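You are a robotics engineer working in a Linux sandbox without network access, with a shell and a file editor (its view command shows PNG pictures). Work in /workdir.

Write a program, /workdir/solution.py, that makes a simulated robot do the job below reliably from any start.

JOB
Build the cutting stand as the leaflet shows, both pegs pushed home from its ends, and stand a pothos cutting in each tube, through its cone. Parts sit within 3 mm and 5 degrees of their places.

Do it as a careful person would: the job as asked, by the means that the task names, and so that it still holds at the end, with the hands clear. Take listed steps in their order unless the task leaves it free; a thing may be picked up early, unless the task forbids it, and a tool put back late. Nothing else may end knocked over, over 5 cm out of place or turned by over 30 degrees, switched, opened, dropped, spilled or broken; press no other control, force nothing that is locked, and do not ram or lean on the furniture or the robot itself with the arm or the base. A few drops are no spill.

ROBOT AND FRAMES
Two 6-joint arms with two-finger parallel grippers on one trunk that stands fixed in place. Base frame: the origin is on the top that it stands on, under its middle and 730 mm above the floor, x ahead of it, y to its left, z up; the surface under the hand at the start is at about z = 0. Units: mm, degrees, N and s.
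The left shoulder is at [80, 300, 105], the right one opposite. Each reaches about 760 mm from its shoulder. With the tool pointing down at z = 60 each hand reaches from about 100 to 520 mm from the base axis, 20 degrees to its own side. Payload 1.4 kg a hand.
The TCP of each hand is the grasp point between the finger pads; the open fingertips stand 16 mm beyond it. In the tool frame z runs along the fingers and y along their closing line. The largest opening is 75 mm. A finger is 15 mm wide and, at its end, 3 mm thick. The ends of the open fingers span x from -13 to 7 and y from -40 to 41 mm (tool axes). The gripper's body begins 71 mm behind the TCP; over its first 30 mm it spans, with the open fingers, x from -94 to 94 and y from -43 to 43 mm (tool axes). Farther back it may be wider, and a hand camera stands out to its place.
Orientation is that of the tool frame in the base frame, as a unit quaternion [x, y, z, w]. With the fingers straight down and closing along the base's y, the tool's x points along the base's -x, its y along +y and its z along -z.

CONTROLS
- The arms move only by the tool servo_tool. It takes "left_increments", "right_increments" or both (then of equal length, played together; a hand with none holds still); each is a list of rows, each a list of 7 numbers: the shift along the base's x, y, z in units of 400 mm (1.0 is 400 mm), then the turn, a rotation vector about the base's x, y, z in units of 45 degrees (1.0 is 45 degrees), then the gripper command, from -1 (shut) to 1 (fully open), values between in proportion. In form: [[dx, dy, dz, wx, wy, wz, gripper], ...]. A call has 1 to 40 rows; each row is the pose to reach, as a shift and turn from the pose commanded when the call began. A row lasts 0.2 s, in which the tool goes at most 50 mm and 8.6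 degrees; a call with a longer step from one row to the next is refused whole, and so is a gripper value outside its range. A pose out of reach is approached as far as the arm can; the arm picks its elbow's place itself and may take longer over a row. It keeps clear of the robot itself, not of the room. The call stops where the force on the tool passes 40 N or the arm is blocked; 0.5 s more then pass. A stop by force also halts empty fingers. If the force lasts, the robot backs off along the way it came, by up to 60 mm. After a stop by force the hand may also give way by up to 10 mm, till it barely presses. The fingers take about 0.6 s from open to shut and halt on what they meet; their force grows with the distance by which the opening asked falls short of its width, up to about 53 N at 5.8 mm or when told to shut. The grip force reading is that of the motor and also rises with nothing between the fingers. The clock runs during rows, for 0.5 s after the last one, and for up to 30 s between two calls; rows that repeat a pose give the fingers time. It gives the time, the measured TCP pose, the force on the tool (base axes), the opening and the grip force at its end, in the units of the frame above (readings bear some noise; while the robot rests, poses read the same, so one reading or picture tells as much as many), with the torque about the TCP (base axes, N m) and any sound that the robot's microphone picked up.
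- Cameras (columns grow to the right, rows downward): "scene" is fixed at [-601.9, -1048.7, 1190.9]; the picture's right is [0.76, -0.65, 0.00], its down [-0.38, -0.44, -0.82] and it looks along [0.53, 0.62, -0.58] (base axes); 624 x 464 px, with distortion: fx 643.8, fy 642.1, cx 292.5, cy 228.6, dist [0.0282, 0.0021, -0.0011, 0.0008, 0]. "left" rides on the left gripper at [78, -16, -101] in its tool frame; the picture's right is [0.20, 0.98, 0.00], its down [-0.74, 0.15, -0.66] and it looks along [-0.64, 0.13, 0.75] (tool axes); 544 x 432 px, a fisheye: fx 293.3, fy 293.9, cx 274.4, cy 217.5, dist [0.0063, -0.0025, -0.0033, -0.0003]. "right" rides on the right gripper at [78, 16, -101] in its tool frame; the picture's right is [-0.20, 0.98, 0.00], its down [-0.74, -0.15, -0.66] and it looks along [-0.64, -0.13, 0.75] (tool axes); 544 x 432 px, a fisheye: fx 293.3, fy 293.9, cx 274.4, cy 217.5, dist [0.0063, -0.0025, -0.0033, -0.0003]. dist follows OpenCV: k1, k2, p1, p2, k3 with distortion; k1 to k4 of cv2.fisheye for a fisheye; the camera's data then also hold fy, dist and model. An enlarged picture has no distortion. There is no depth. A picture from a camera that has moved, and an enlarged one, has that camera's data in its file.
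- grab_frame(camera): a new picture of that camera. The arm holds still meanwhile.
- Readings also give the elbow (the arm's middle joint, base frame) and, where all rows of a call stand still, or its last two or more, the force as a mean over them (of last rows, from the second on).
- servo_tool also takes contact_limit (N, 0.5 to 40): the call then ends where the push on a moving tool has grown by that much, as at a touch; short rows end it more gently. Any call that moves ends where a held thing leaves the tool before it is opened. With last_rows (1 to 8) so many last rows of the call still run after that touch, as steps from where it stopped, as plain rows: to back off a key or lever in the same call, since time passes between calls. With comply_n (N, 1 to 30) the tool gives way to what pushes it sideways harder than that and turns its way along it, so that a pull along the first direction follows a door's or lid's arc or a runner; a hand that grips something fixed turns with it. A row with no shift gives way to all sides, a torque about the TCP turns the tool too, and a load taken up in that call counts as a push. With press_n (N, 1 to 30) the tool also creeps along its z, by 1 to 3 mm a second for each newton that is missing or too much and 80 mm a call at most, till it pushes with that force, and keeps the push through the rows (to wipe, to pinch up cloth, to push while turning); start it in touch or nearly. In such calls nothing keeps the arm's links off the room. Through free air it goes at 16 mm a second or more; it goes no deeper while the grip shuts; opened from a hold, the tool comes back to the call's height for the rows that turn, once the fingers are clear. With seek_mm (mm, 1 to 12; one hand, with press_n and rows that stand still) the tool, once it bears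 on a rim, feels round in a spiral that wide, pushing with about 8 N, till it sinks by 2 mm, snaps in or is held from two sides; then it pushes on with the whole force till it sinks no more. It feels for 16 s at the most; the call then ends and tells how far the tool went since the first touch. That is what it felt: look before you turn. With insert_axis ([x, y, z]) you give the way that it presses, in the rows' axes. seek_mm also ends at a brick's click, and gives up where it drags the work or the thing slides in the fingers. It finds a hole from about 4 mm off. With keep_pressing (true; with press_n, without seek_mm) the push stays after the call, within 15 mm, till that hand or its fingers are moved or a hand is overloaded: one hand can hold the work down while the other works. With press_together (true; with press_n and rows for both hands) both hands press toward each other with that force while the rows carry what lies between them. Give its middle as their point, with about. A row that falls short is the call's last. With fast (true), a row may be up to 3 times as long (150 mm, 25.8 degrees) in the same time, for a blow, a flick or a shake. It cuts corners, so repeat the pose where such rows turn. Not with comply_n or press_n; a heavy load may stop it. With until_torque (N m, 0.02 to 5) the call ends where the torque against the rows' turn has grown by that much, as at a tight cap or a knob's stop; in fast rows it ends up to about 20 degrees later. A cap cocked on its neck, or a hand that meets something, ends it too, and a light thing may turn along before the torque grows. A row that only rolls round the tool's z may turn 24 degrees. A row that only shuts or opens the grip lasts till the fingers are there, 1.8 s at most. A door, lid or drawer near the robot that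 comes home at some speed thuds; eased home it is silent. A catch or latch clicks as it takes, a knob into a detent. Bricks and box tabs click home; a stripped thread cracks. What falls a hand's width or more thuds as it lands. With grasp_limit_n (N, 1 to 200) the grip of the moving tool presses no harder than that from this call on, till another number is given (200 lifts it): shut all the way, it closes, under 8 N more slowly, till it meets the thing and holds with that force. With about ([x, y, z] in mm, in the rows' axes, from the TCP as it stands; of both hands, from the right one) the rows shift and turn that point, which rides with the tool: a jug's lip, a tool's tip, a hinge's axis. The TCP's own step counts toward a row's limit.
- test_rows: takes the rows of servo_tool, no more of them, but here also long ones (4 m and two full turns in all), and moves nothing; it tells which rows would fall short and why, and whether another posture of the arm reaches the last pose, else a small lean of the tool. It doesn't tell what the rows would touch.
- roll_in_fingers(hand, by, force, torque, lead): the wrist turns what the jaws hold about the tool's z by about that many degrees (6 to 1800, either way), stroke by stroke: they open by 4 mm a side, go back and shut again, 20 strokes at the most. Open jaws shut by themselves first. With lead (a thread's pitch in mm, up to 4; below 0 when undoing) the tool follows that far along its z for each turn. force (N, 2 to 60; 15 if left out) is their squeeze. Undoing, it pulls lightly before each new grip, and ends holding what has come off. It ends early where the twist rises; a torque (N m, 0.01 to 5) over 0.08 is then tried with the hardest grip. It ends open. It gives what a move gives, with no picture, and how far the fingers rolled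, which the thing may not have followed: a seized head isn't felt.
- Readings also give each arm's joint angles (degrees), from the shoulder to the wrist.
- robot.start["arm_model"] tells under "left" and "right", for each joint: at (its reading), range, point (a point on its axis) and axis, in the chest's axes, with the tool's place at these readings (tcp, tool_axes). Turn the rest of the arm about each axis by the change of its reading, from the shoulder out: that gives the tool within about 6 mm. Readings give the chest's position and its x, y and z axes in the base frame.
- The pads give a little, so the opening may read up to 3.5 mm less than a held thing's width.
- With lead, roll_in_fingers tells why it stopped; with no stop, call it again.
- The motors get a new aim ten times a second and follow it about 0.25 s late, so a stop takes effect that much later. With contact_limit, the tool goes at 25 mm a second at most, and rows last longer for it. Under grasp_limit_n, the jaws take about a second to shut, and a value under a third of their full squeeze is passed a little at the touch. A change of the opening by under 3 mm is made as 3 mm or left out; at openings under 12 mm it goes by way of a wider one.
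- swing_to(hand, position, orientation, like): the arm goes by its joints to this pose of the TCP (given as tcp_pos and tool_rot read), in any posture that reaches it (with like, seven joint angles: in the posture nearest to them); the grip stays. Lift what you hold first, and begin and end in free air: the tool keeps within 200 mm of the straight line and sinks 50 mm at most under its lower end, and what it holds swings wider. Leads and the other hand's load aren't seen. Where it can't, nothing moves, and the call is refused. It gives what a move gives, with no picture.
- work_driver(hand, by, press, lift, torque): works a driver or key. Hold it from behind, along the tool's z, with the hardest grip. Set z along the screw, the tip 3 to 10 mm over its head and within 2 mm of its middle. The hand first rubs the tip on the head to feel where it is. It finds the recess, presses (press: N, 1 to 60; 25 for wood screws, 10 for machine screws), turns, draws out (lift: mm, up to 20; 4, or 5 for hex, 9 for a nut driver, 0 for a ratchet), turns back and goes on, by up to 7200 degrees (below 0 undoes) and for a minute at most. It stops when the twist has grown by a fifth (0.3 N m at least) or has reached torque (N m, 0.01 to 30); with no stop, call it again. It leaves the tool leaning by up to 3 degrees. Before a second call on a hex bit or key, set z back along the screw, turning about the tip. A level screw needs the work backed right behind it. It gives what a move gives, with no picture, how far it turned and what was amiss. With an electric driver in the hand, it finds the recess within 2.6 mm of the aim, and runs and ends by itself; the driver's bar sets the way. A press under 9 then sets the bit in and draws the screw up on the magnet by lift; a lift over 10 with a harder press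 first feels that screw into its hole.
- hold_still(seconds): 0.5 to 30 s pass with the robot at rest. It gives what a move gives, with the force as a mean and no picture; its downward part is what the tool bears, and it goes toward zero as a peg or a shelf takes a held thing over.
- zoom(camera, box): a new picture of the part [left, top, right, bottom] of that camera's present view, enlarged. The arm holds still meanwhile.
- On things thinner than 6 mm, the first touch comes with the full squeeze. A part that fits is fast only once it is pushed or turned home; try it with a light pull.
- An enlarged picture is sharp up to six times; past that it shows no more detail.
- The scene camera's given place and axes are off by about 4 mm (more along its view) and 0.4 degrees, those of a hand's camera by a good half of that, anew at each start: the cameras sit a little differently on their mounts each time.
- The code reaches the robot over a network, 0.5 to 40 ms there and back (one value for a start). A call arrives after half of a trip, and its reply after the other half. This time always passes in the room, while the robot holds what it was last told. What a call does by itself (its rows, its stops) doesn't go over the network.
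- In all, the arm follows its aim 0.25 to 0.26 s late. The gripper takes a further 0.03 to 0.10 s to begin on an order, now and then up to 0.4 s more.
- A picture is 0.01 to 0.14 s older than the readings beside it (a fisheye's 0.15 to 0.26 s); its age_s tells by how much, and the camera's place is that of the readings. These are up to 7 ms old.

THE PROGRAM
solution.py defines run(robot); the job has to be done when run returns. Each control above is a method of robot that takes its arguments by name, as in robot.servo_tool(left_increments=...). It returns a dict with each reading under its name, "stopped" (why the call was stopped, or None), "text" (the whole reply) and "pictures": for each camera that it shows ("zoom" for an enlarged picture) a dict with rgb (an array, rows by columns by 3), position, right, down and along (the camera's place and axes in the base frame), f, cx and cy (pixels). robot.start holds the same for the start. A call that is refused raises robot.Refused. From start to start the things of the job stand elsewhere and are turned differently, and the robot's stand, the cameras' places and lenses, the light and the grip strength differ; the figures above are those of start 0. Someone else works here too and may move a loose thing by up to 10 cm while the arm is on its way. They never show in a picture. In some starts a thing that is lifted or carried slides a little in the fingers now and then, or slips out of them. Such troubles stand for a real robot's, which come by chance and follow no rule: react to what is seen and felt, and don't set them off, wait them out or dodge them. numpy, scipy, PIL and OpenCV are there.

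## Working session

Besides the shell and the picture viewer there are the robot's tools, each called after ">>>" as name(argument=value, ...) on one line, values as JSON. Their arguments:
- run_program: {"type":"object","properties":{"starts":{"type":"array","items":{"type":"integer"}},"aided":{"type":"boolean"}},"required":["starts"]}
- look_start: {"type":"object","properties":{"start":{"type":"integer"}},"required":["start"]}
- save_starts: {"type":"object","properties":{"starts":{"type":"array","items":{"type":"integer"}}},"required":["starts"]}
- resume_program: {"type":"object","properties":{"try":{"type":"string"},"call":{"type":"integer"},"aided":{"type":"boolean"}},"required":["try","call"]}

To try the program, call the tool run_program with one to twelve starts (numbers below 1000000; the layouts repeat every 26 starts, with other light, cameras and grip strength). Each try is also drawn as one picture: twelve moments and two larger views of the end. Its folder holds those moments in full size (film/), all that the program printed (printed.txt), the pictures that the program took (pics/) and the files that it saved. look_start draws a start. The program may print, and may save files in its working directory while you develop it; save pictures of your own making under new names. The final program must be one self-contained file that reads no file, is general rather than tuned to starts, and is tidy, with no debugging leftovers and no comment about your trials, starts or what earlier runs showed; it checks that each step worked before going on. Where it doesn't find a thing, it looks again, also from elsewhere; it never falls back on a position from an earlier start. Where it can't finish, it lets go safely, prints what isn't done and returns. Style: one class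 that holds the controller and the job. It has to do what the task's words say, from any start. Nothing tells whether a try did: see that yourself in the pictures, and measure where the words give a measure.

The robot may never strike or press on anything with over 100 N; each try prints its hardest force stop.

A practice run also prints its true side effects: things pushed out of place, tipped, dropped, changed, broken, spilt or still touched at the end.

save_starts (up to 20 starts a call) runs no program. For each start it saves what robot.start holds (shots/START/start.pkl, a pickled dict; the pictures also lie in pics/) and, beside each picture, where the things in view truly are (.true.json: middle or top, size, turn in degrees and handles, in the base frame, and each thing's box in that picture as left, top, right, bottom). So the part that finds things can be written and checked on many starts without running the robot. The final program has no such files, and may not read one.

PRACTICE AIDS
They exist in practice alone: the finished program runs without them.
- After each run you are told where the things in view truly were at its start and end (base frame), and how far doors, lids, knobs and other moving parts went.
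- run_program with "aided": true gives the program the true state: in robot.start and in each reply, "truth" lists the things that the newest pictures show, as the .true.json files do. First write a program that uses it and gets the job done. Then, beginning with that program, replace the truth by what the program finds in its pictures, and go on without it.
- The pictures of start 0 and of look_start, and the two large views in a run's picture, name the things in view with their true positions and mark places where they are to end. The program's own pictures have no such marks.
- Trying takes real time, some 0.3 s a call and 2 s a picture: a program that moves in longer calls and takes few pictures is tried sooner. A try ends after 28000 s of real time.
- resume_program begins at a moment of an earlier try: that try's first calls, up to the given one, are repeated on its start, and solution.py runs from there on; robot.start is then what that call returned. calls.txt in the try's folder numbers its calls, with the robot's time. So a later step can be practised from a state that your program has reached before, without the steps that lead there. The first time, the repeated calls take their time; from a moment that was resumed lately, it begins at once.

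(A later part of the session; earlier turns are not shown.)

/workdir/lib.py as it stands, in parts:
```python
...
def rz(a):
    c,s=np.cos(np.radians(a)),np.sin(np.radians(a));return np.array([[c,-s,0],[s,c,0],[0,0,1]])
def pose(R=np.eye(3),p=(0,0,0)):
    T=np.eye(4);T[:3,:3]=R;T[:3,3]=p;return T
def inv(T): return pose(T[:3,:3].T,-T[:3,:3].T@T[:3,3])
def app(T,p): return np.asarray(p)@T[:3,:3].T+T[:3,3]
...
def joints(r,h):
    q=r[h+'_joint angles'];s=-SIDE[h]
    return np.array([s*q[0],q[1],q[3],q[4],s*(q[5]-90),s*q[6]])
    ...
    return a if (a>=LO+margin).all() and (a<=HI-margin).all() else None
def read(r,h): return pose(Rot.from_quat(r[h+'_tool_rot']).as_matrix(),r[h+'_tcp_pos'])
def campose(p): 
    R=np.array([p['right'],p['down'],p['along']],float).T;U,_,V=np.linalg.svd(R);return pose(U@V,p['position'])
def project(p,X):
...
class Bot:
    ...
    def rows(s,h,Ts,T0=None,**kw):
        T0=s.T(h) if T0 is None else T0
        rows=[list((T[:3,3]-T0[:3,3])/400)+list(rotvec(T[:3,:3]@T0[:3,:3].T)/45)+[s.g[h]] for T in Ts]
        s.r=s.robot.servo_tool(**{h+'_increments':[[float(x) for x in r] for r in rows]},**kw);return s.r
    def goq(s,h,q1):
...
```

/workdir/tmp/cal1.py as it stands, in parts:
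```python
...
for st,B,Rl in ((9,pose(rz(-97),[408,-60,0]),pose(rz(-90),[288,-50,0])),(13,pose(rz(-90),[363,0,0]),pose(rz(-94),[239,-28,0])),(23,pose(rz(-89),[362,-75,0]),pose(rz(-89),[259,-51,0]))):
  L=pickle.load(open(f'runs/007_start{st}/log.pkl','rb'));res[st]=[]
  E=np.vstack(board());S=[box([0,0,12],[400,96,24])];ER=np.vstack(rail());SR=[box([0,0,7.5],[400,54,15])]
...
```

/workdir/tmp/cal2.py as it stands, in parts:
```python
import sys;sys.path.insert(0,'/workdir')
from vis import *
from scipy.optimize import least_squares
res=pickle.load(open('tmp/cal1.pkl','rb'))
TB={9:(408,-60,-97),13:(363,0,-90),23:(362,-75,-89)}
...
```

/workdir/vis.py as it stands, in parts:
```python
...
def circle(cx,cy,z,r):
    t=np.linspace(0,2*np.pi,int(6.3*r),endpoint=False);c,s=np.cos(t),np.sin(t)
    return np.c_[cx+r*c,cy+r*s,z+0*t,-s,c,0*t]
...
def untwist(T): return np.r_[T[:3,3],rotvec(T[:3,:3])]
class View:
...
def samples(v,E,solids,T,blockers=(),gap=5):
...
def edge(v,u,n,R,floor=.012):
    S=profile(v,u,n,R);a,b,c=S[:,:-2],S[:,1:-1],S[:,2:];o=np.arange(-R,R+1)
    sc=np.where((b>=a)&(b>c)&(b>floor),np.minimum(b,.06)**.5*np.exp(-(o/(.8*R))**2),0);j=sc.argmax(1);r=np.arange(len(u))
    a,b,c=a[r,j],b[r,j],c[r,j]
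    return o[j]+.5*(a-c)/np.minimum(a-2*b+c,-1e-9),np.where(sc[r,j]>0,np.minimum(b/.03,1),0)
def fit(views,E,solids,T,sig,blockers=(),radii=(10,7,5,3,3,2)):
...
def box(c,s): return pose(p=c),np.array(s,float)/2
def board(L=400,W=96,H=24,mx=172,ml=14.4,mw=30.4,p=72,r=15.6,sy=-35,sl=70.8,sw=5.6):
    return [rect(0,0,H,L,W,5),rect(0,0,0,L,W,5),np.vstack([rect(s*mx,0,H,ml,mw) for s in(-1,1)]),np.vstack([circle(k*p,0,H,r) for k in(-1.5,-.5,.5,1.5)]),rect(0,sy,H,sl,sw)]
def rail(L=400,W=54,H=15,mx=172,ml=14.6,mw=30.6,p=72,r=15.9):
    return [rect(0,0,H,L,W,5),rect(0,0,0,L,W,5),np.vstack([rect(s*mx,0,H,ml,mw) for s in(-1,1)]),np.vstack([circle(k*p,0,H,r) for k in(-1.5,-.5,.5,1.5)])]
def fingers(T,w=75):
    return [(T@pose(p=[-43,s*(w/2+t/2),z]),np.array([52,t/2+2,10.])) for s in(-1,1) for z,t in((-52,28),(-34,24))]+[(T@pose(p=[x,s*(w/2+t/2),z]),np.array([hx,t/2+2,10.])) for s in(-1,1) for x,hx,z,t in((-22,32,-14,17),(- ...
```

```bash
cd /workdir && export OMP_NUM_THREADS=1 OPENBLAS_NUM_THREADS=1 && sed -i 's/ml=14.4,mw=30.4,p=72,r=15.6,sy=-35,sl=70.8,sw=5.6/ml=14.5,mw=30.45,p=72,r=15.6,sy=-34.9,sl=70.8,sw=5.7/; s/ml=14.6,mw=30.6,p=72,r=15.9/ml=14.8,mw=30.8,p=72,r=15.9/' vis.py && cat > tmp/cal1b.py <<'E'
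import sys;sys.path.insert(0,'/workdir')
from vis import *
import inspect
res=pickle.load(open('tmp/cal1.pkl','rb'));keep=[]
top=lambda m:[m[0]]+m[2:]
for st in res:
  L=pickle.load(open(f'runs/007_start{st}/log.pkl','rb'))
  E=np.vstack(top(board()));S=[box([0,0,12],[400,96,24])];ER=np.vstack(top(rail()));SR=[box([0,0,7.5],[400,54,15])];rel=[]
  for l,r in zip(L[2:],res[st]):
    v=View(l['pic']);h=l['cam'];bl=fingers(read(l['r'],h))
    r['T'],r['qual'],r['H'],r['rms']=fit([v],E,S,r['T'],[9,9,9,3,3,3],bl,radii=(3,2,2))
    r['TR'],r['qr'],r['HR'],_=fit([v],ER,SR,r['TR'],[9,9,9,3,3,3],bl,radii=(3,2,2))
    r['v']=v;r['bl']=bl
    if r['qr']>.8: rel.append(untwist(inv(r['T'])@r['TR']))
    keep.append((v,r['T'],r['TR'] if r['qr']>.8 else None,bl))
  print(st,np.median(rel,0),np.std(rel,0),len(rel))
  m=np.median(rel,0);Rr=pose(rz(m[5]),[m[0],m[1],0]);E2=np.vstack([E,np.c_[app(Rr,ER[:,:3]),ER[:,3:]@Rr[:3,:3].T]]);S2=S+[(Rr@SR[0][0],SR[0][1])]
  for r in res[st]:
    r['T'],r['qual'],r['H'],r['rms']=fit([r.pop('v')],E2,S2,r['T'],[9,9,9,3,3,3],r.pop('bl'),radii=(3,2,2))
  print(np.median([r['rms'] for r in res[st]]),np.median([r['qual'] for r in res[st]]))
pickle.dump(res,open('tmp/cal1b.pkl','wb'))
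def dims(mod,S,items,fixed):
    p0={k:v.default for k,v in inspect.signature(mod).parameters.items()};names=[k for k in p0 if k not in fixed];A=0;b=0
    E=np.vstack(top(mod(**p0)));D=[]
    for k in names:
        E2=np.vstack(top(mod(**{**p0,k:p0[k]+1e-5})));D.append((E2-E)[:,:3]/1e-5)
    for v,T,bl in items:
        i,u,n,J=samples(v,E,S,T,bl);r,w=edge(v,u,n,2);w=w/(1+(r/.6)**2)**2
        K=np.array([(J[:,:3]*d[i]).sum(1) for d in D]).T
        P=np.linalg.solve(J.T@(J*w[:,None])+1e-3*np.eye(6),(J*w[:,None]).T);K=K-J@(P@K);r=r-J@(P@r)
        A=A+K.T@(K*w[:,None]);b=b+K.T@(w*r)
    print({k:round(p0[k]+d,2) for k,d in zip(names,np.linalg.solve(A,b).tolist())})
dims(board,S,[(v,T,bl) for v,T,TR,bl in keep],['L','H']);dims(rail,SR,[(v,TR,bl) for v,T,TR,bl in keep if TR is not None],['L','H'])
E
python3 tmp/cal1b.py; sed -i 's/cal1.pkl/cal1b.pkl/; s/for use in (\[\],\[.g.\],\[.g.,.b.\]): run(st,h,use,len(use)==2)/for use in (["d"],["d","g","b"]): run(st,h,use,len(use)==3)/' tmp/cal2.py; time python3 tmp/cal2.py
```

```text
9 [   3.62 -120.52   -0.13   -1.07   -0.04    6.75] [0.59 0.35 0.66 0.66 0.09 0.05] 60
0.14044362814838582 1.0
13 [  28.08 -124.01   -0.49   -0.57    0.05   -4.41] [0.81 0.22 0.43 1.   0.15 0.03] 58
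0.13913668564348128 0.997481704354912
23 [ -24.22 -103.37   -0.14   -0.65    0.02    0.95] [0.66 0.24 0.51 0.74 0.11 0.05] 57
0.13917939917984778 1.0
{'W': 96.22, 'mx': 171.94, 'ml': 14.6, 'mw': 30.57, 'p': 71.99, 'r': 15.62, 'sy': -34.94, 'sl': 70.81, 'sw': 5.73}
{'W': 53.8, 'mx': 172.07, 'ml': 14.94, 'mw': 30.9, 'p': 72.04, 'r': 15.91}
9 left ['d'] cost 623 rms [0.65 0.6  0.77 0.09 0.15 0.1 ]
9 left ['d', 'g', 'b'] cost 458 rms [0.61 0.37 0.71 0.09 0.12 0.11]
  off [-0.27  0.03 -1.48 -0.09  0.38  4.08] cam [-1.84 -2.81  2.77 -0.37  0.09  0.21] B [-0.31  0.36 -0.08]
   g [-0.    0.09  0.29  0.4   0.04  0.49]
   b [ 0.    0.01 -0.61 -0.04  0.04 -0.06]
   d [-0.17 -0.    0.01  0.01 -0.04 -0.06]
9 left ['g', 'b', 'd', 's', 'base'] cost 145 rms [0.35 0.22 0.2  0.06 0.04 0.05]
  off [ 0.13  0.38  0.18 -0.69  0.9   3.79] cam [-0.82 -1.44  3.66 -0.16  0.01  0.07] B [-0.59  0.49  0.23]
   g [ 0.    0.09  0.01  0.44  0.13 -0.23]
   b [ 0.    0.17  0.08 -0.3   0.09 -0.04]
   d [-0.16 -0.01 -0.   -0.01 -0.03 -0.04]
   s [-0.09 -0.38  0.    0.16 -0.13 -0.06]
   base [-0.6   0.19 -1.19]
9 right ['d'] cost 321 rms [0.34 0.33 0.57 0.08 0.07 0.09]
9 right ['d', 'g', 'b'] cost 190 rms [0.21 0.28 0.37 0.06 0.05 0.07]
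  off [-0.15 -0.4  -0.51 -0.14 -0.78 -0.69] cam [-1.45  1.86  3.12  0.18  0.12  0.17] B [0.74 0.24 0.31]
   g [ 0.    0.07  0.15  0.25 -0.09 -0.35]
   b [-0.   -0.18 -0.22 -0.06  0.11  0.34]
   d [-0.17 -0.02 -0.01  0.   -0.03 -0.06]
9 right ['g', 'b', 'd', 's', 'base'] cost 128 rms [0.25 0.23 0.21 0.05 0.04 0.05]
  off [-0.28 -0.36  0.17 -0.26 -0.85 -0.64] cam [-1.61  1.94  3.89  0.24  0.16  0.22] B [0.07 0.02 0.18]
   g [-0.    0.09  0.    0.4   0.05 -0.18]
   b [-0.   -0.16  0.07 -0.11  0.1   0.26]
   d [-0.17 -0.04 -0.02 -0.01 -0.02 -0.05]
   s [ 0.14 -0.01  0.21  0.13 -0.09  0.04]
   base [-0.3  -0.05 -0.41]
13 left ['d'] cost 537 rms [0.57 0.46 0.96 0.09 0.15 0.08]
13 left ['d', 'g', 'b'] cost 364 rms [0.3  0.34 0.72 0.1  0.13 0.08]
  off [ 0.3  -0.61 -1.6  -0.52  1.22 -1.21] cam [-0.18 -2.33 -2.83 -0.34  0.05  0.04] B [ 3.04 -1.57 -0.02]
   g [0.   0.15 0.48 0.16 0.05 0.  ]
   b [ 0.   -0.27 -0.66 -0.23  0.1   0.31]
   d [-0.15 -0.03  0.01 -0.01 -0.03 -0.04]
13 left ['g', 'b', 'd', 's', 'base'] cost 152 rms [0.4  0.22 0.24 0.07 0.04 0.04]
  off [ 0.45 -0.18  0.29 -0.76  1.56 -1.26] cam [ 0.62 -1.22 -2.74 -0.17 -0.08 -0.11] B [ 1.34 -1.39  0.01]
   g [ 0.    0.13  0.03  0.14  1.01 -0.12]
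   b [-0.   -0.08  0.13 -0.33  0.07  0.15]
   d [-0.16 -0.02  0.   -0.01 -0.03 -0.05]
   s [ 0.11 -0.5  -0.12 -0.24  0.12  0.03]
   base [-1.49  0.08 -0.99]
13 right ['d'] cost 347 rms [0.3  0.53 0.5  0.07 0.08 0.09]
13 right ['d', 'g', 'b'] cost 218 rms [0.27 0.25 0.44 0.07 0.07 0.07]
  off [ 0.25 -0.19 -0.44 -0.82 -0.8  -4.25] cam [ 2.42 -2.16 -3.44 -0.17  0.1  -0.03] B [4.5  0.68 0.29]
   g [-0.    0.08  0.02  0.49  0.43 -0.05]
   b [ 0.   -0.08 -0.19 -0.36  0.07 -0.01]
   d [-0.15 -0.03  0.01  0.01 -0.02 -0.04]
13 right ['g', 'b', 'd', 's', 'base'] cost 131 rms [0.28 0.23 0.19 0.05 0.02 0.05]
  off [ 0.25 -0.3   0.65 -1.09 -1.08 -4.11] cam [ 1.43 -1.44 -3.47 -0.05  0.25  0.08] B [2.36 0.62 0.38]
   g [ 0.    0.12 -0.16  0.47  1.56 -0.1 ]
   b [ 0.   -0.13  0.29 -0.46  0.07  0.22]
   d [-0.15 -0.02 -0.01 -0.01 -0.02 -0.05]
   s [ 0.19 -0.3   0.08  0.02  0.38  0.11]
   base [ 0.13 -0.07 -0.53]
real	0m49.316s
user	0m49.219s
sys	0m0.028s
```

```bash
cd /workdir && cat > tmp/g.py <<'E'
import sys;sys.path.insert(0,'/workdir')
from vis import *
from scipy.optimize import least_squares
def ray(p,u): C=campose(p);return C[:3,3],C[:3,:3]@[(u[0]-p['cx'])/p['f'],(u[1]-p['cy'])/p['f'],1]
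def onz(p,u,z): o,d=ray(p,u);return o+d*(z-o[2])/d[2]
J=lambda i:json.load(open(f'runs/004_start5/pics/00{i}_zoom.json'))
obs=[(J(2),(54/1.5,242/1.5)),(J(3),(842/1.5,40/1.5)),(J(4),(265/1.5,598/1.5)),(J(5),(794/1.5,411/1.5))]
def f(x):
    T=pose(rz(x[2]),[x[0],x[1],2]);P=app(T,[[x[4],x[3]/2,x[5]],[x[4],-x[3]/2,x[5]],[0,x[3]/2,0],[0,-x[3]/2,0]])
    return np.concatenate([project(p,app(inv(campose(p)),q))[0]-u for (p,u),q in zip(obs,P)])
o=least_squares(f,[480,-30,0,380,100,250]);print(o.x,o.fun)
# top-down mosaics
ims=[]
for s in (5,12,22,9):
    d=pickle.load(open(f'shots/{s}/start.pkl','rb'));p=d['pictures']['scene']
    y,x=np.meshgrid(np.arange(900,-900,-2.),np.arange(900,-150,-2.));u=project(p,app(inv(campose(p)),np.c_[x.ravel(),y.ravel(),0*x.ravel()])).reshape(*x.shape,2).astype(np.float32)
    im=cv2.remap(p['rgb'][:,:,::-1].copy(),u[...,0],u[...,1],1)
    for a in range(-800,801,100):
        for b in range(-100,901,100): cv2.circle(im,((900-a)//2,(900-b)//2),2 if a and b else 4,(0,255,255),-1)
    ims.append(im)
cv2.imwrite('tmp/a.png',np.vstack([np.hstack(ims[:2]),np.hstack(ims[2:])]))
E
python3 tmp/g.py
```

```text
[474.44 -45.29  -0.18 419.85 152.3  258.53] [ 0.38  0.47  0.07 -0.54 -0.42 -0.29 -0.11  0.37]
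```

View /workdir/tmp/a.png

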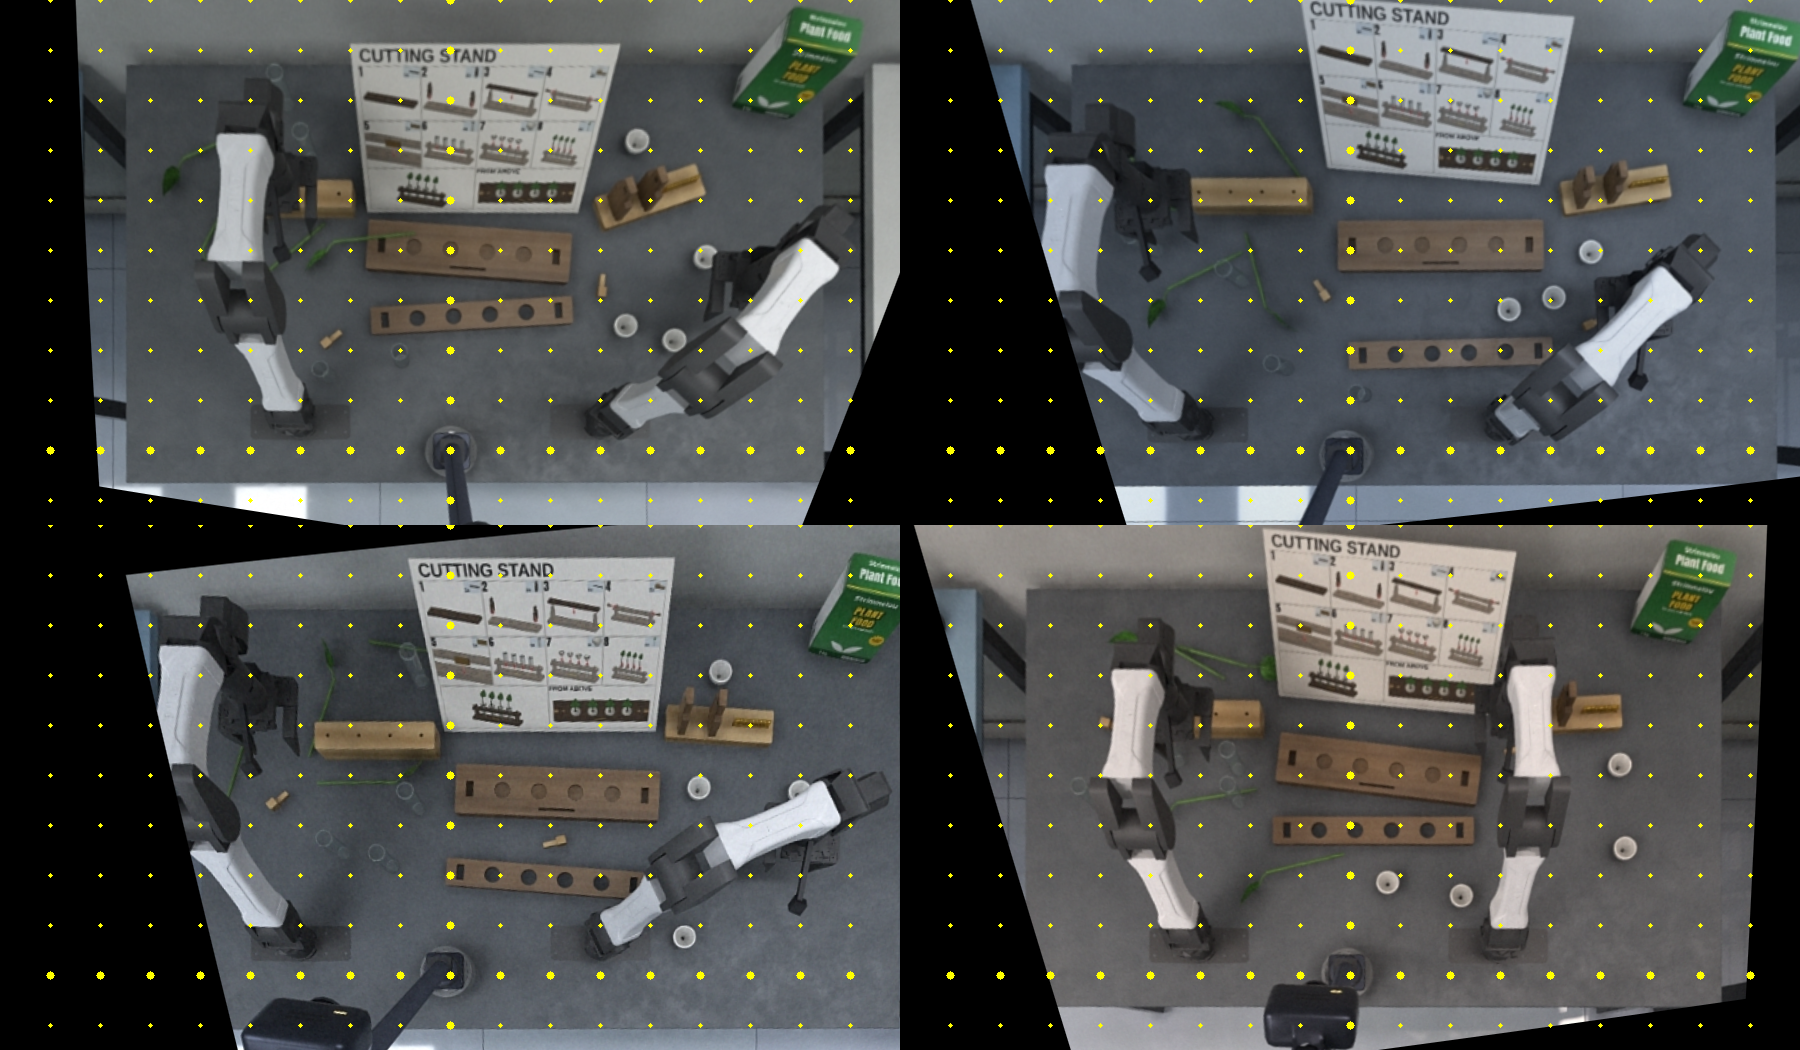

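```bash
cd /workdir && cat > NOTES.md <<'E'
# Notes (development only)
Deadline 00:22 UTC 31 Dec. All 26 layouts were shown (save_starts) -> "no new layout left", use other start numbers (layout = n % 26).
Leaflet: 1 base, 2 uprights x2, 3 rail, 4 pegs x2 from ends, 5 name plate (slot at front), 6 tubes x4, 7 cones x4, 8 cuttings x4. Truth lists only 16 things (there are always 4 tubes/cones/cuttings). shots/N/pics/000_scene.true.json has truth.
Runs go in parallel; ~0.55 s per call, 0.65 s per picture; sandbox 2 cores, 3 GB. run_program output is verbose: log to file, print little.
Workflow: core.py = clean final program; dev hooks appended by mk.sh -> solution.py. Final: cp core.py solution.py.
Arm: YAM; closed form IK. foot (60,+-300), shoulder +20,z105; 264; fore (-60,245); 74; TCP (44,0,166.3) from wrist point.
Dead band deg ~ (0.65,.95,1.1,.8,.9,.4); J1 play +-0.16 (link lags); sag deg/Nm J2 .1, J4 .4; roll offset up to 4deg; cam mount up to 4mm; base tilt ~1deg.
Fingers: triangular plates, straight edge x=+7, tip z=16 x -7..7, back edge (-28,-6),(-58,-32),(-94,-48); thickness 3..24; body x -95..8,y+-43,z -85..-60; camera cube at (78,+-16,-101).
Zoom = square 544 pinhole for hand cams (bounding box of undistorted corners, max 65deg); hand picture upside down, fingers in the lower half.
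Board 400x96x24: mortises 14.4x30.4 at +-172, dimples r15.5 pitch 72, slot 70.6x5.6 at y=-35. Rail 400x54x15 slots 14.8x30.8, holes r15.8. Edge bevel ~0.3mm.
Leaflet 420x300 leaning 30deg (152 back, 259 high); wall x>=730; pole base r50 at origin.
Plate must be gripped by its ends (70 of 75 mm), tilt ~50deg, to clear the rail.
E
cat > core.py <<'E'
"""Builds the cutting stand of the leaflet and stands a pothos cutting in each tube.

Lengths are in mm, angles in degrees, poses are 4 x 4 matrices in the base frame.
"""
from types import SimpleNamespace as Record

import cv2
import numpy as np
from scipy.spatial.transform import Rotation

# ---------------------------------------------------------------- poses


def shift(x=0.0, y=0.0, z=0.0):
    x, y, z = np.broadcast_arrays(x, y, z)
    T = np.tile(np.eye(4), x.shape + (1, 1))
    T[..., 0, 3], T[..., 1, 3], T[..., 2, 3] = x, y, z
    return T


def turn(axis, angle):
    a = np.radians(angle)
    i, j = {'x': (1, 2), 'y': (2, 0), 'z': (0, 1)}[axis]
    T = np.tile(np.eye(4), np.shape(a) + (1, 1))
    T[..., i, i] = T[..., j, j] = np.cos(a)
    T[..., j, i] = np.sin(a)
    T[..., i, j] = -np.sin(a)
    return T


def flat(x, y, yaw=0.0):
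    return shift(x, y) @ turn('z', yaw)


def yaw_of(T):
    return np.degrees(np.arctan2(T[..., 1, 0], T[..., 0, 0]))


def inverse(T):
    out = T.copy()
    out[..., :3, :3] = np.swapaxes(T[..., :3, :3], -1, -2)
    out[..., :3, 3:] = -out[..., :3, :3] @ T[..., :3, 3:]
    return out


def apply(T, points):
    points = np.asarray(points, float)
    if points.ndim == 1:
        return T[..., :3, :3] @ points + T[..., :3, 3]
    return points @ np.swapaxes(T[..., :3, :3], -1, -2) + T[..., None, :3, 3]


def twist(d):
    """The pose for a shift and a rotation vector."""
    d = np.asarray(d, float)
    T = shift(d[..., 0], d[..., 1], d[..., 2])
    T[..., :3, :3] = Rotation.from_rotvec(np.radians(d[..., 3:])).as_matrix()
    return T


def untwist(T):
    return np.concatenate([T[..., :3, 3], np.degrees(Rotation.from_matrix(T[..., :3, :3]).as_rotvec())], -1)


def axes(x, y, z, origin=(0, 0, 0)):
    u, _, v = np.linalg.svd(np.array([x, y, z], float).T)
    T = shift(*origin)
    T[:3, :3] = u @ v
    return T


def norm(v):
    return np.linalg.norm(v, axis=-1)


def unit(v):
    return v / np.maximum(norm(v), 1e-9)[..., None]


def grid(*ranges):
    return np.stack(np.meshgrid(*ranges, indexing='ij'), -1).reshape(-1, len(ranges))


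def span(limit, step):
    return np.arange(-int(limit / step), int(limit / step) + 1) * float(step)


# ---------------------------------------------------------------- solids


def box(centre, size, rounding=0.0):
    """A box whose upright edges may be rounded, as far as a cylinder."""
    return Record(T=shift(*centre), half=np.array(size, float) / 2, rounding=rounding)


def drum(z0, z1, radius):
    return box((0, 0, (z0 + z1) / 2), (2 * radius, 2 * radius, z1 - z0), radius)


def rod(a, b, radius):
    a, b = np.array(a, float), np.array(b, float)
    z = unit(b - a)
    x = unit(np.cross(z, np.eye(3)[np.argmin(abs(z))]))
    return moved([drum(0, norm(b - a), radius)], axes(x, np.cross(z, x), z, a))[0]


def moved(solids, T, grow=0.0):
    return [Record(T=T @ s.T, half=s.half + grow, rounding=max(s.rounding + grow, 0) if s.rounding else 0) for s in solids]


def corners(solids):
    return np.vstack([apply(s.T, grid((-1, 1), (-1, 1), (-1, 1)) * s.half) for s in solids])


def distance(solid, points):
    p = abs((points - solid.T[:3, 3]) @ solid.T[:3, :3]) - solid.half
    x, y, z = p[:, 0] + solid.rounding, p[:, 1] + solid.rounding, p[:, 2]
    side = np.hypot(np.maximum(x, 0), np.maximum(y, 0)) + np.minimum(np.maximum(x, y), 0) - solid.rounding
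    return np.hypot(np.maximum(side, 0), np.maximum(z, 0)) + np.minimum(np.maximum(side, z), 0)


def balls(solids, step, margin=0.0):
    """Spheres (x, y, z, radius) that fill solids."""
    out = []
    for s in solids:
        r = min(s.half.min(), step)
        p = grid(*[np.linspace(r - h, h - r, int(np.ceil(2 * (h - r) / (1.5 * step) - 1e-6)) + 1) for h in s.half])
        if s.rounding > r:
            core = np.clip(p[:, :2], s.rounding - s.half[:2], s.half[:2] - s.rounding)
            p[:, :2] = core + unit(p[:, :2] - core) * np.minimum(norm(p[:, :2] - core), s.rounding - r)[:, None]
        out.append(np.c_[apply(s.T, p), np.full(len(p), r + margin)])
    return np.vstack(out)


def hidden(eye, points, solids):
    """Which of the points lie behind or in one of the solids, seen from the eye."""
    out = np.zeros(len(points), bool)
    for s in solids:
        e = (eye - s.T[:3, 3]) @ s.T[:3, :3]
        d = (points - eye) @ s.T[:3, :3] + 1e-9
        a, b = (-s.half - e) / d, (s.half - e) / d
        near, far = np.minimum(a, b).max(1), np.maximum(a, b).min(1)
        if s.rounding >= s.half[:2].max():
            dd, de = (d[:, :2] ** 2).sum(1), d[:, :2] @ e[:2]
            root = np.sqrt(np.maximum(de ** 2 - dd * (e[:2] @ e[:2] - s.rounding ** 2), 0))
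            near, far = np.maximum(near, (-de - root) / dd), np.minimum(far, (root - de) / dd)
        out |= (near < far) & (near < 1) & (far > 0)
    return out


# ---------------------------------------------------------------- the arms

SIDE = {'left': 1, 'right': -1}
OTHER = {'left': 'right', 'right': 'left'}
LOW = np.array([-148, -88, 2, -88, -88, -118.0])
HIGH = np.array([148, 118, 175, 88, 88, 118.0])
FULL_OPENING = 75.0
FINGER = np.array([(16, -8), (8, -15), (-6, -29), (-20, -44), (-32, -59), (-48, -95), (-60, -95)], float)
LINKS = [
    [drum(-105, 0, 42), box((15, 0, 0), (80, 76, 76))],
    [drum(30, 230, 36), box((-15, 0, 255), (125, 96, 130))],
    [box((-52, 0, 125), (70, 56, 190)), box((-60, 0, 245), (66, 72, 66))],
    [box((-66, 0, 74), (72, 66, 70)), box((0, 0, 30), (64, 64, 30))],
]
POLE = [drum(0, 45, 54), rod((0, 0, 40), (-8, 0, 110), 36), rod((0, 0, 90), (-130, 0, 800), 26)]

# What calibration finds for an arm: joint zeros, the camera on its mount, the foot, sag per N m, play.
ZEROS, MOUNT, FOOT, SAG, PLAY = slice(0, 6), slice(6, 12), slice(12, 18), slice(18, 22), 22
ERROR_MEAN = np.r_[np.zeros(18), 0.1, 0.1, 0.4, 0.3, 0.16]
ERROR_SPREAD = np.r_[1, 1, 1, 1.5, 1.5, 4, 2.5, 2.5, 2.5, 0.25, 0.25, 0.25, 0.7, 0.7, 0.7, 0.6, 0.6, 1e-3, 0.06, 0.1, 0.2, 0.3, 0.04]


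def frames(foot, a):
    """The frames of the turret, upper arm, forearm, wrist and tool for joint angles a."""
    turret = foot @ shift(z=105) @ turn('z', a[..., 0])
    upper = turret @ shift(x=20) @ turn('y', a[..., 1])
    fore = upper @ shift(z=264) @ turn('y', a[..., 2])
    wrist = fore @ shift(-60, 0, 245) @ turn('y', a[..., 3])
    tool = wrist @ shift(z=74) @ turn('x', a[..., 4]) @ turn('z', a[..., 5]) @ shift(44, 0, 166.3)
    return turret, upper, fore, wrist, tool


def joints_for(foot, T):
    """The joint angles for tool poses; not a number beyond reach."""
    T = inverse(foot) @ T
    w = apply(T, (-44, 0, -166.3))
    yaw = np.degrees(np.arctan2(w[..., 1], w[..., 0]))
    M = turn('z', -yaw) @ T
    pitch = np.arctan2(M[..., 0, 2], M[..., 2, 2]) % (2 * np.pi)
    out, up = norm(w[..., :2]) - 20 - 74 * np.sin(pitch), w[..., 2] - 105 - 74 * np.cos(pitch)
    fore = np.hypot(245, 60)
    cosine = (out ** 2 + up ** 2 - 264 ** 2 - fore ** 2) / (2 * 264 * fore)
    bend = np.arccos(np.where(abs(cosine) <= 1, cosine, np.nan))
    shoulder = np.arctan2(out, up) - np.arctan2(fore * np.sin(bend), 264 + fore * np.cos(bend))
    elbow = bend + np.arctan2(60, 245)
    return np.degrees(np.stack([np.radians(yaw), shoulder, elbow, pitch - shoulder - elbow,
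                                -np.arcsin(np.clip(M[..., 1, 2], -1, 1)), np.arctan2(M[..., 1, 0], M[..., 1, 1])], -1))


def gravity_torques(a, payload=0.0):
    """N m on the shoulder, the elbow and the two wrist joints."""
    _, upper, fore, wrist, tool = frames(np.eye(4), a)
    masses = [(1.24, apply(upper, (0, 0, 132))), (0.85, apply(fore, (-30, 0, 122))), (0.46, apply(wrist, (-50, 0, 64))),
              (0.55, apply(tool, (-40, 0, -90))), (payload, tool[..., :3, 3])]
    hinges = [(f[..., :3, 3], f[..., :3, 1]) for f in (upper, fore, wrist)] + [(apply(wrist, (0, 0, 74)), wrist[..., :3, 0])]
    return np.stack([sum(0.00981 * m * ((c - p)[..., 0] * axis[..., 1] - (c - p)[..., 1] * axis[..., 0]) for m, c in masses[j:])
                     for j, (p, axis) in enumerate(hinges)], -1)


def joint_errors(errors, a, payload=0.0):
    """How far the links stand from what the motors read, without the play."""
    out = np.zeros(np.shape(a)) + errors[ZEROS]
    out[..., 1:5] += errors[SAG] * gravity_torques(a, payload)
    return out


def finger_thickness(z):
    return 3 + 0.35 * (16 - z)


def hand_solids(hand, opening, camera=True):
    out = [box((-43, 0, -73), (104, 88, 26)), moved([drum(-197, -85, 30)], shift(x=-44))[0], box((-85, 0, -98), (22, 34, 26))]
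    for side in (-1, 1):
        out.append(box((-43, side * (opening / 2 + 14), -60), (104, 30, 24)))
        for (z0, _), (z1, back) in zip(FINGER[:-2], FINGER[1:-1]):
            t = finger_thickness(z1)
            out.append(box(((back + 7) / 2, side * (opening + t) / 2, (z0 + z1) / 2), (7 - back, t, z0 - z1)))
    if camera:
        out += [box((83, -17 * SIDE[hand], -107), (30, 30, 30)), rod((-20, 0, -120), (80, -16 * SIDE[hand], -108), 7)]
    return out


def hand_balls(hand, opening):
    solids = hand_solids(hand, opening)
    out = [balls(solids[:3] + solids[-2:], 16, 4), balls([solids[3], solids[9]], 13, 2)]
    for z in (16, 10, 3, -5, -14, -24, -35, -47):
        back = np.interp(-z, -FINGER[:, 0], FINGER[:, 1])
        x = np.linspace(back, 7, int((7 - back) / 14) + 2)
        y = opening / 2 + finger_thickness(z)
        out.append(grid(x, (-y, -opening / 2, opening / 2, y), (z,), (0,)))
    return np.vstack(out)


LINK_BALLS = [balls(link, 36, 9) for link in LINKS]

# ---------------------------------------------------------------- shapes
# A shape has sharp edges (points with tangents), round walls (z0, r0, z1, r1) and solids.


def line(a, b, trim=0.8):
    a, b = np.array(a, float), np.array(b, float)
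    s = np.arange(trim, norm(b - a) - trim + 1e-6, 0.7)
    return np.c_[a + s[:, None] * unit(b - a), np.tile(unit(b - a), (len(s), 1))]


def loop(points, trim=0.8):
    return np.vstack([line(a, b, trim) for a, b in zip(points, points[1:] + points[:1])])


def rectangle(x, y, z, length, width, trim=0.8):
    return loop([(x + i * length / 2, y + j * width / 2, z) for i, j in ((-1, -1), (1, -1), (1, 1), (-1, 1))], trim)


def circle(x, y, z, radius):
    t = np.linspace(0, 2 * np.pi, int(9 * radius), endpoint=False)
    return np.c_[x + radius * np.cos(t), y + radius * np.sin(t), z + 0 * t, -np.sin(t), np.cos(t), 0 * t]


def shape(edges, solids, walls=()):
    return Record(edges=np.vstack(edges), solids=solids, walls=walls)


MORTISES = (-172, 172)
HOLES = (-108, -36, 36, 108)
SLOT_Y = -35

SHAPES = {
    'board': shape([rectangle(0, 0, 24, 399.9, 96, 5), rectangle(0, SLOT_Y, 24, 70.8, 5.7)]
                   + [rectangle(x, 0, 24, 14.55, 30.55) for x in MORTISES] + [circle(x, 0, 24, 15.6) for x in HOLES],
                   [box((0, 0, 12), (400, 96, 24))]),
    'rail': shape([rectangle(0, 0, 15, 399.9, 53.85, 5)]
                  + [rectangle(x, 0, 15, 14.95, 30.95) for x in MORTISES] + [circle(x, 0, 15, 15.9) for x in HOLES],
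                  [box((0, 0, 7.5), (400, 54, 15))]),
}

# ---------------------------------------------------------------- pictures


def camera_pose(picture):
    return axes(picture['right'], picture['down'], picture['along'], picture['position'])


def lens_pixels(lens, X):
    """Where points of a camera's frame fall in its plain picture."""
    k = lens['dist']
    if lens['model'] == 'fisheye':
        angle = np.arctan2(norm(X[..., :2]), X[..., 2])
        xy = unit(X[..., :2]) * (angle * (1 + k[0] * angle ** 2 + k[1] * angle ** 4))[..., None]
    else:
        xy = X[..., :2] / np.maximum(X[..., 2:], 1)
        xy = xy * (1 + k[0] * (xy ** 2).sum(-1, keepdims=True))
    return xy * lens['f'] + (lens['cx'], lens['cy'])


def make_view(picture, C, blockers):
    rgb = picture['rgb']
    return Record(rgb=rgb, image=cv2.GaussianBlur(rgb.astype(np.float32), (0, 0), 0.8), f=picture['f'], C=C,
                  centre=np.array([picture['cx'], picture['cy']]), size=np.array(rgb.shape[1::-1]), blockers=blockers)


def pixels(view, X):
    return X[..., :2] / np.maximum(X[..., 2:], 1e-2) * view.f + view.centre


def sample(image, uv):
    u = uv.reshape(len(uv), -1, 2).astype(np.float32)
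    out = cv2.remap(image, u, None, cv2.INTER_LINEAR, borderMode=cv2.BORDER_REPLICATE)
    return out.reshape(uv.shape[:-1] + image.shape[2:])


def outline(form, eye):
    """A shape's edges with the sides of its round walls, for an eye in the shape's frame."""
    out = [form.edges]
    for z0, r0, z1, r1 in form.walls:
        cosine = (r0 + (r1 - r0) * (eye[2] - z0) / (z1 - z0)) / max(norm(eye[:2]), 1e-6)
        if abs(cosine) < 0.95:
            for a in np.arctan2(eye[1], eye[0]) + np.arccos(cosine) * np.array([-1, 1]):
                out.append(line((r0 * np.cos(a), r0 * np.sin(a), z0), (r1 * np.cos(a), r1 * np.sin(a), z1)))
    return np.vstack(out)


def visible_edges(view, form, T, blockers=(), gap=5):
    """Points on the visible edges, their pixels and normals, and how a move of the shape shifts them."""
    M = inverse(view.C) @ T
    edges = outline(form, inverse(M)[:3, 3])
    X = apply(M, edges[:, :3])
    uv = pixels(view, X)
    tangent = pixels(view, X + 0.1 * edges[:, 3:] @ M[:3, :3].T) - uv
    inside = (X[:, 2] > 15) & (uv > 4).all(1) & (uv < view.size - 5).all(1)
    count = np.floor(np.cumsum(7 * norm(tangent) * inside) / gap)
    i = np.flatnonzero(inside & (np.diff(count, prepend=-1) > 0))
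    i = i[~hidden(view.C[:3, 3], apply(T, edges[i, :3]), moved(form.solids, T, -0.2) + list(blockers) + view.blockers)]
    points, X, normal = edges[i, :3], X[i], unit(tangent[i])[:, ::-1] * (1, -1)
    slope = view.f / X[:, 2:] * np.c_[normal, -(normal * X[:, :2]).sum(1) / X[:, 2]] @ M[:3, :3]
    return points, uv[i], normal, np.c_[slope, np.radians(np.cross(points, slope))]


def nearest_edges(view, uv, normal, reach):
    """How far along each normal the picture has an edge, and how clear it is."""
    steps = np.arange(-reach - 2, reach + 3)
    along = normal[:, ::-1] * (1, -1)
    colour = sample(view.image, uv[:, None, None] + steps[:, None, None] * normal[:, None, None]
                    + np.array([-2, 0, 2])[:, None] * along[:, None, None]).mean(2)
    slope = (colour[:, 2:] - colour[:, :-2]) / 2
    strength = np.sqrt(slope.mean(2) ** 2 + 2 * (slope[..., 0] - slope[..., 2]) ** 2) / (colour.mean((1, 2))[:, None] + 12)
    a, b, c = strength[:, :-2], strength[:, 1:-1], strength[:, 2:]
    steps = steps[2:-2]
    merit = np.where((b >= a) & (b > c) & (b > 0.012), np.minimum(b, 0.06) ** 0.5 * np.exp(-(steps / (0.8 * reach)) ** 2), 0)
    best = np.arange(len(uv)), merit.argmax(1)
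    a, b, c = a[best], b[best], c[best]
    return steps[best[1]] + 0.5 * (a - c) / np.minimum(a - 2 * b + c, -1e-9), np.where(merit[best] > 0, np.minimum(b / 0.03, 1), 0)


def fit(views, form, T, spread, blockers=(), reaches=(9, 6, 4, 3, 2, 2)):
    """Moves a shape until its edges lie on those of the pictures; spread holds it near its first pose."""
    first, prior = T, np.diag(1 / np.array(spread, float) ** 2)
    result = Record(T=T, share=0.0, count=0, information=np.zeros((6, 6)))
    for reach in reaches:
        rows = []
        for view in views:
            _, uv, normal, J = visible_edges(view, form, T, blockers)
            if len(uv):
                rows.append(np.c_[J, np.transpose(nearest_edges(view, uv, normal, reach))])
        if not rows:
            return result
        rows = np.vstack(rows)
        J, offset, clear = rows[:, :6], rows[:, 6], rows[:, 7]
        strayed, step = untwist(inverse(first) @ T), np.zeros(6)
        for scale in (0.6, 0.36, 0.24, 0.18):
            weight = clear / (1 + ((offset - J @ step) / max(scale * reach, 0.4)) ** 2) ** 2
            information = J.T @ (J * weight[:, None])
            step = np.linalg.solve(information + prior, J.T @ (weight * offset) - prior @ strayed)
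        T = T @ twist(step)
    good = (abs(offset - J @ step) < 1) & (clear > 0)
    return Record(T=T, share=good.mean(), count=int(good.sum()), information=information)


def edge_maps(view, tolerance):
    """For each of eight directions, how well an edge of that direction shows near each pixel."""
    logs = np.log(cv2.GaussianBlur(view.image, (0, 0), 0.7) + 12)
    channels = [logs.mean(2), 2 * (logs[..., 0] - logs[..., 2])]
    slopes = [(cv2.Sobel(c, -1, 1, 0) / 8, cv2.Sobel(c, -1, 0, 1) / 8) for c in channels]
    size = 2 * int(tolerance / 2) + 1
    maps = []
    for a in np.arange(8) * np.pi / 8:
        c, s = float(np.cos(a)), float(np.sin(a))
        m = cv2.magnitude(*[x * c + y * s for x, y in slopes]) - 1.5 * cv2.magnitude(*[y * c - x * s for x, y in slopes])
        m = cv2.GaussianBlur(cv2.dilate(np.clip((m - 0.005) / 0.03, 0, 1), np.ones((size, size))), (0, 0), tolerance / 2)
        maps.append(m - 0.7 * cv2.blur(m, (8 * size + 1, 8 * size + 1)))
    return np.array(maps)


def match(view, form, T, poses, tolerance, blockers=()):
    """How well the edges of a shape, as seen at T, suit the picture at each of the poses."""
    points, _, normal, _ = visible_edges(view, form, T, blockers)
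    if not len(points):
        return np.zeros(len(poses))
    pick = slice(None, None, len(points) // 120 + 1)
    direction = np.round(np.arctan2(normal[pick, 1], normal[pick, 0]) / np.pi * 8).astype(int) % 8
    uv = np.round(pixels(view, apply(inverse(view.C) @ poses, points[pick]))).astype(int)
    inside = (uv >= 0).all(2) & (uv < view.size).all(2)
    uv = np.clip(uv, 0, view.size - 1)
    return (edge_maps(view, tolerance)[direction, uv[..., 1], uv[..., 0]] * inside).mean(1)


def best_fit(views, form, poses, scores, spread, blockers=(), tries=3):
    """Fits a shape from the best few of the poses that differ from each other."""
    results, scores = [], scores.copy()
    marks = apply(poses, corners(form.solids)[::3])
    for _ in range(tries):
        i = scores.argmax()
        results.append(fit(views, form, poses[i], spread, blockers))
        if results[-1].share > 0.85:
            break
        scores[norm(marks - marks[i]).max(1) < 4] = -9
    return max(results, key=lambda r: r.share)


#CLASS
class Unfinished(Exception):
    pass


class Builder:
    def __init__(self, robot):
        self.robot = robot
        self.reply = robot.start
        self.rng = np.random.default_rng(0)
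        self.lenses = robot.start['pictures']
        self.arms = {}
        for hand, side in SIDE.items():
            arm = self.arms[hand] = Record(
                nominal=shift(60, 300 * side), errors=ERROR_MEAN.copy(), friction=np.array([0.6, 0.9, 1.0, 0.8, 0.8, 0.4]),
                spring=np.zeros(6), play=0.0, opening=FULL_OPENING, asked=FULL_OPENING, held=None, grip=None, read=None)
            arm.foot = arm.nominal
            arm.read = self.read_joints(hand)
            arm.mount = inverse(frames(arm.nominal, arm.read)[-1]) @ camera_pose(self.lenses[hand])
        self.scene_pose = camera_pose(self.lenses['scene'])
        self.things = []
        self.unknown = [box((400, 0, 55), (1200, 2400, 110)),
                        moved([box((150, 0, 150), (300, 2400, 300))], shift(x=425) @ turn('y', 30))[0]]
        self.room = POLE + [box((925, 0, 400), (400, 3000, 800))]

    # ------------------------------------------------------------ where the arms are

    def read_joints(self, hand):
        """The motors' angles, sharpened by the finer reading of the TCP."""
        q, side, foot = self.reply[hand + '_joint angles'], -SIDE[hand], self.arms[hand].nominal
        a = np.array([side * q[0], q[1], q[3], q[4], side * (q[5] - 90), side * q[6]])
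        places = frames(foot, a + 0.01 * np.eye(7, 6, -1))[-1][:, :3, 3]
        J = (places[1:] - places[0]).T / 0.01
        return a + np.linalg.solve(J.T @ J + 2 * np.eye(6), J.T @ (self.reply[hand + '_tcp_pos'] - places[0]))

    def joints(self, hand):
        """The true angles of the links."""
        arm = self.arms[hand]
        return arm.read + joint_errors(arm.errors, arm.read, self.payload(hand)) + np.eye(6)[0] * arm.play * arm.errors[PLAY]

    def payload(self, hand):
        held = self.arms[hand].held
        return 0.2 if held and held.kind == 'rail' else 0.0

    def tool(self, hand, a=None):
        return frames(self.arms[hand].foot, self.joints(hand) if a is None else a)[-1]

    def camera(self, hand, a=None):
        arm = self.arms[hand]
        return self.tool(hand, a) @ arm.mount @ twist(arm.errors[MOUNT])

    def solve(self, hand, T):
        return joints_for(self.arms[hand].foot, T)

    def slack(self, hand, a):
        """Degrees left to the nearest joint limit or to the stretched arm; negative beyond reach."""
        a = a - self.arms[hand].errors[ZEROS]
        return np.nan_to_num(np.minimum(np.minimum(a - LOW, HIGH - a).min(-1), (a[..., 2] - 22) / 2), nan=-99)

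    def arm_solids(self, hand, camera=True):
        links = frames(self.arms[hand].foot, self.joints(hand))
        bodies = LINKS + [hand_solids(hand, self.arms[hand].opening, camera)]
        return [s for body, T in zip(bodies, links) for s in moved(body, T)]

    # ------------------------------------------------------------ keeping clear

    def solids_of(self, thing):
        holder = [h for h in SIDE if self.arms[h].held is thing]
        return moved(SHAPES[thing.kind].solids, self.tool(holder[0]) @ self.arms[holder[0]].grip if holder else thing.T)

    def obstacles(self, hand, without=(), other_arm=True):
        out = self.room + self.unknown
        for thing in self.things:
            if thing is not self.arms[hand].held and not any(thing is t for t in without):
                out = out + self.solids_of(thing)
        return out + moved(self.arm_solids(OTHER[hand])[:None if other_arm else 2], np.eye(4), 8)

    def load_balls(self, kind, grip):
        return balls(moved(SHAPES[kind].solids, grip), 9)

    def clearance(self, hand, a, obstacles, opening=None, load=None, far=40.0):
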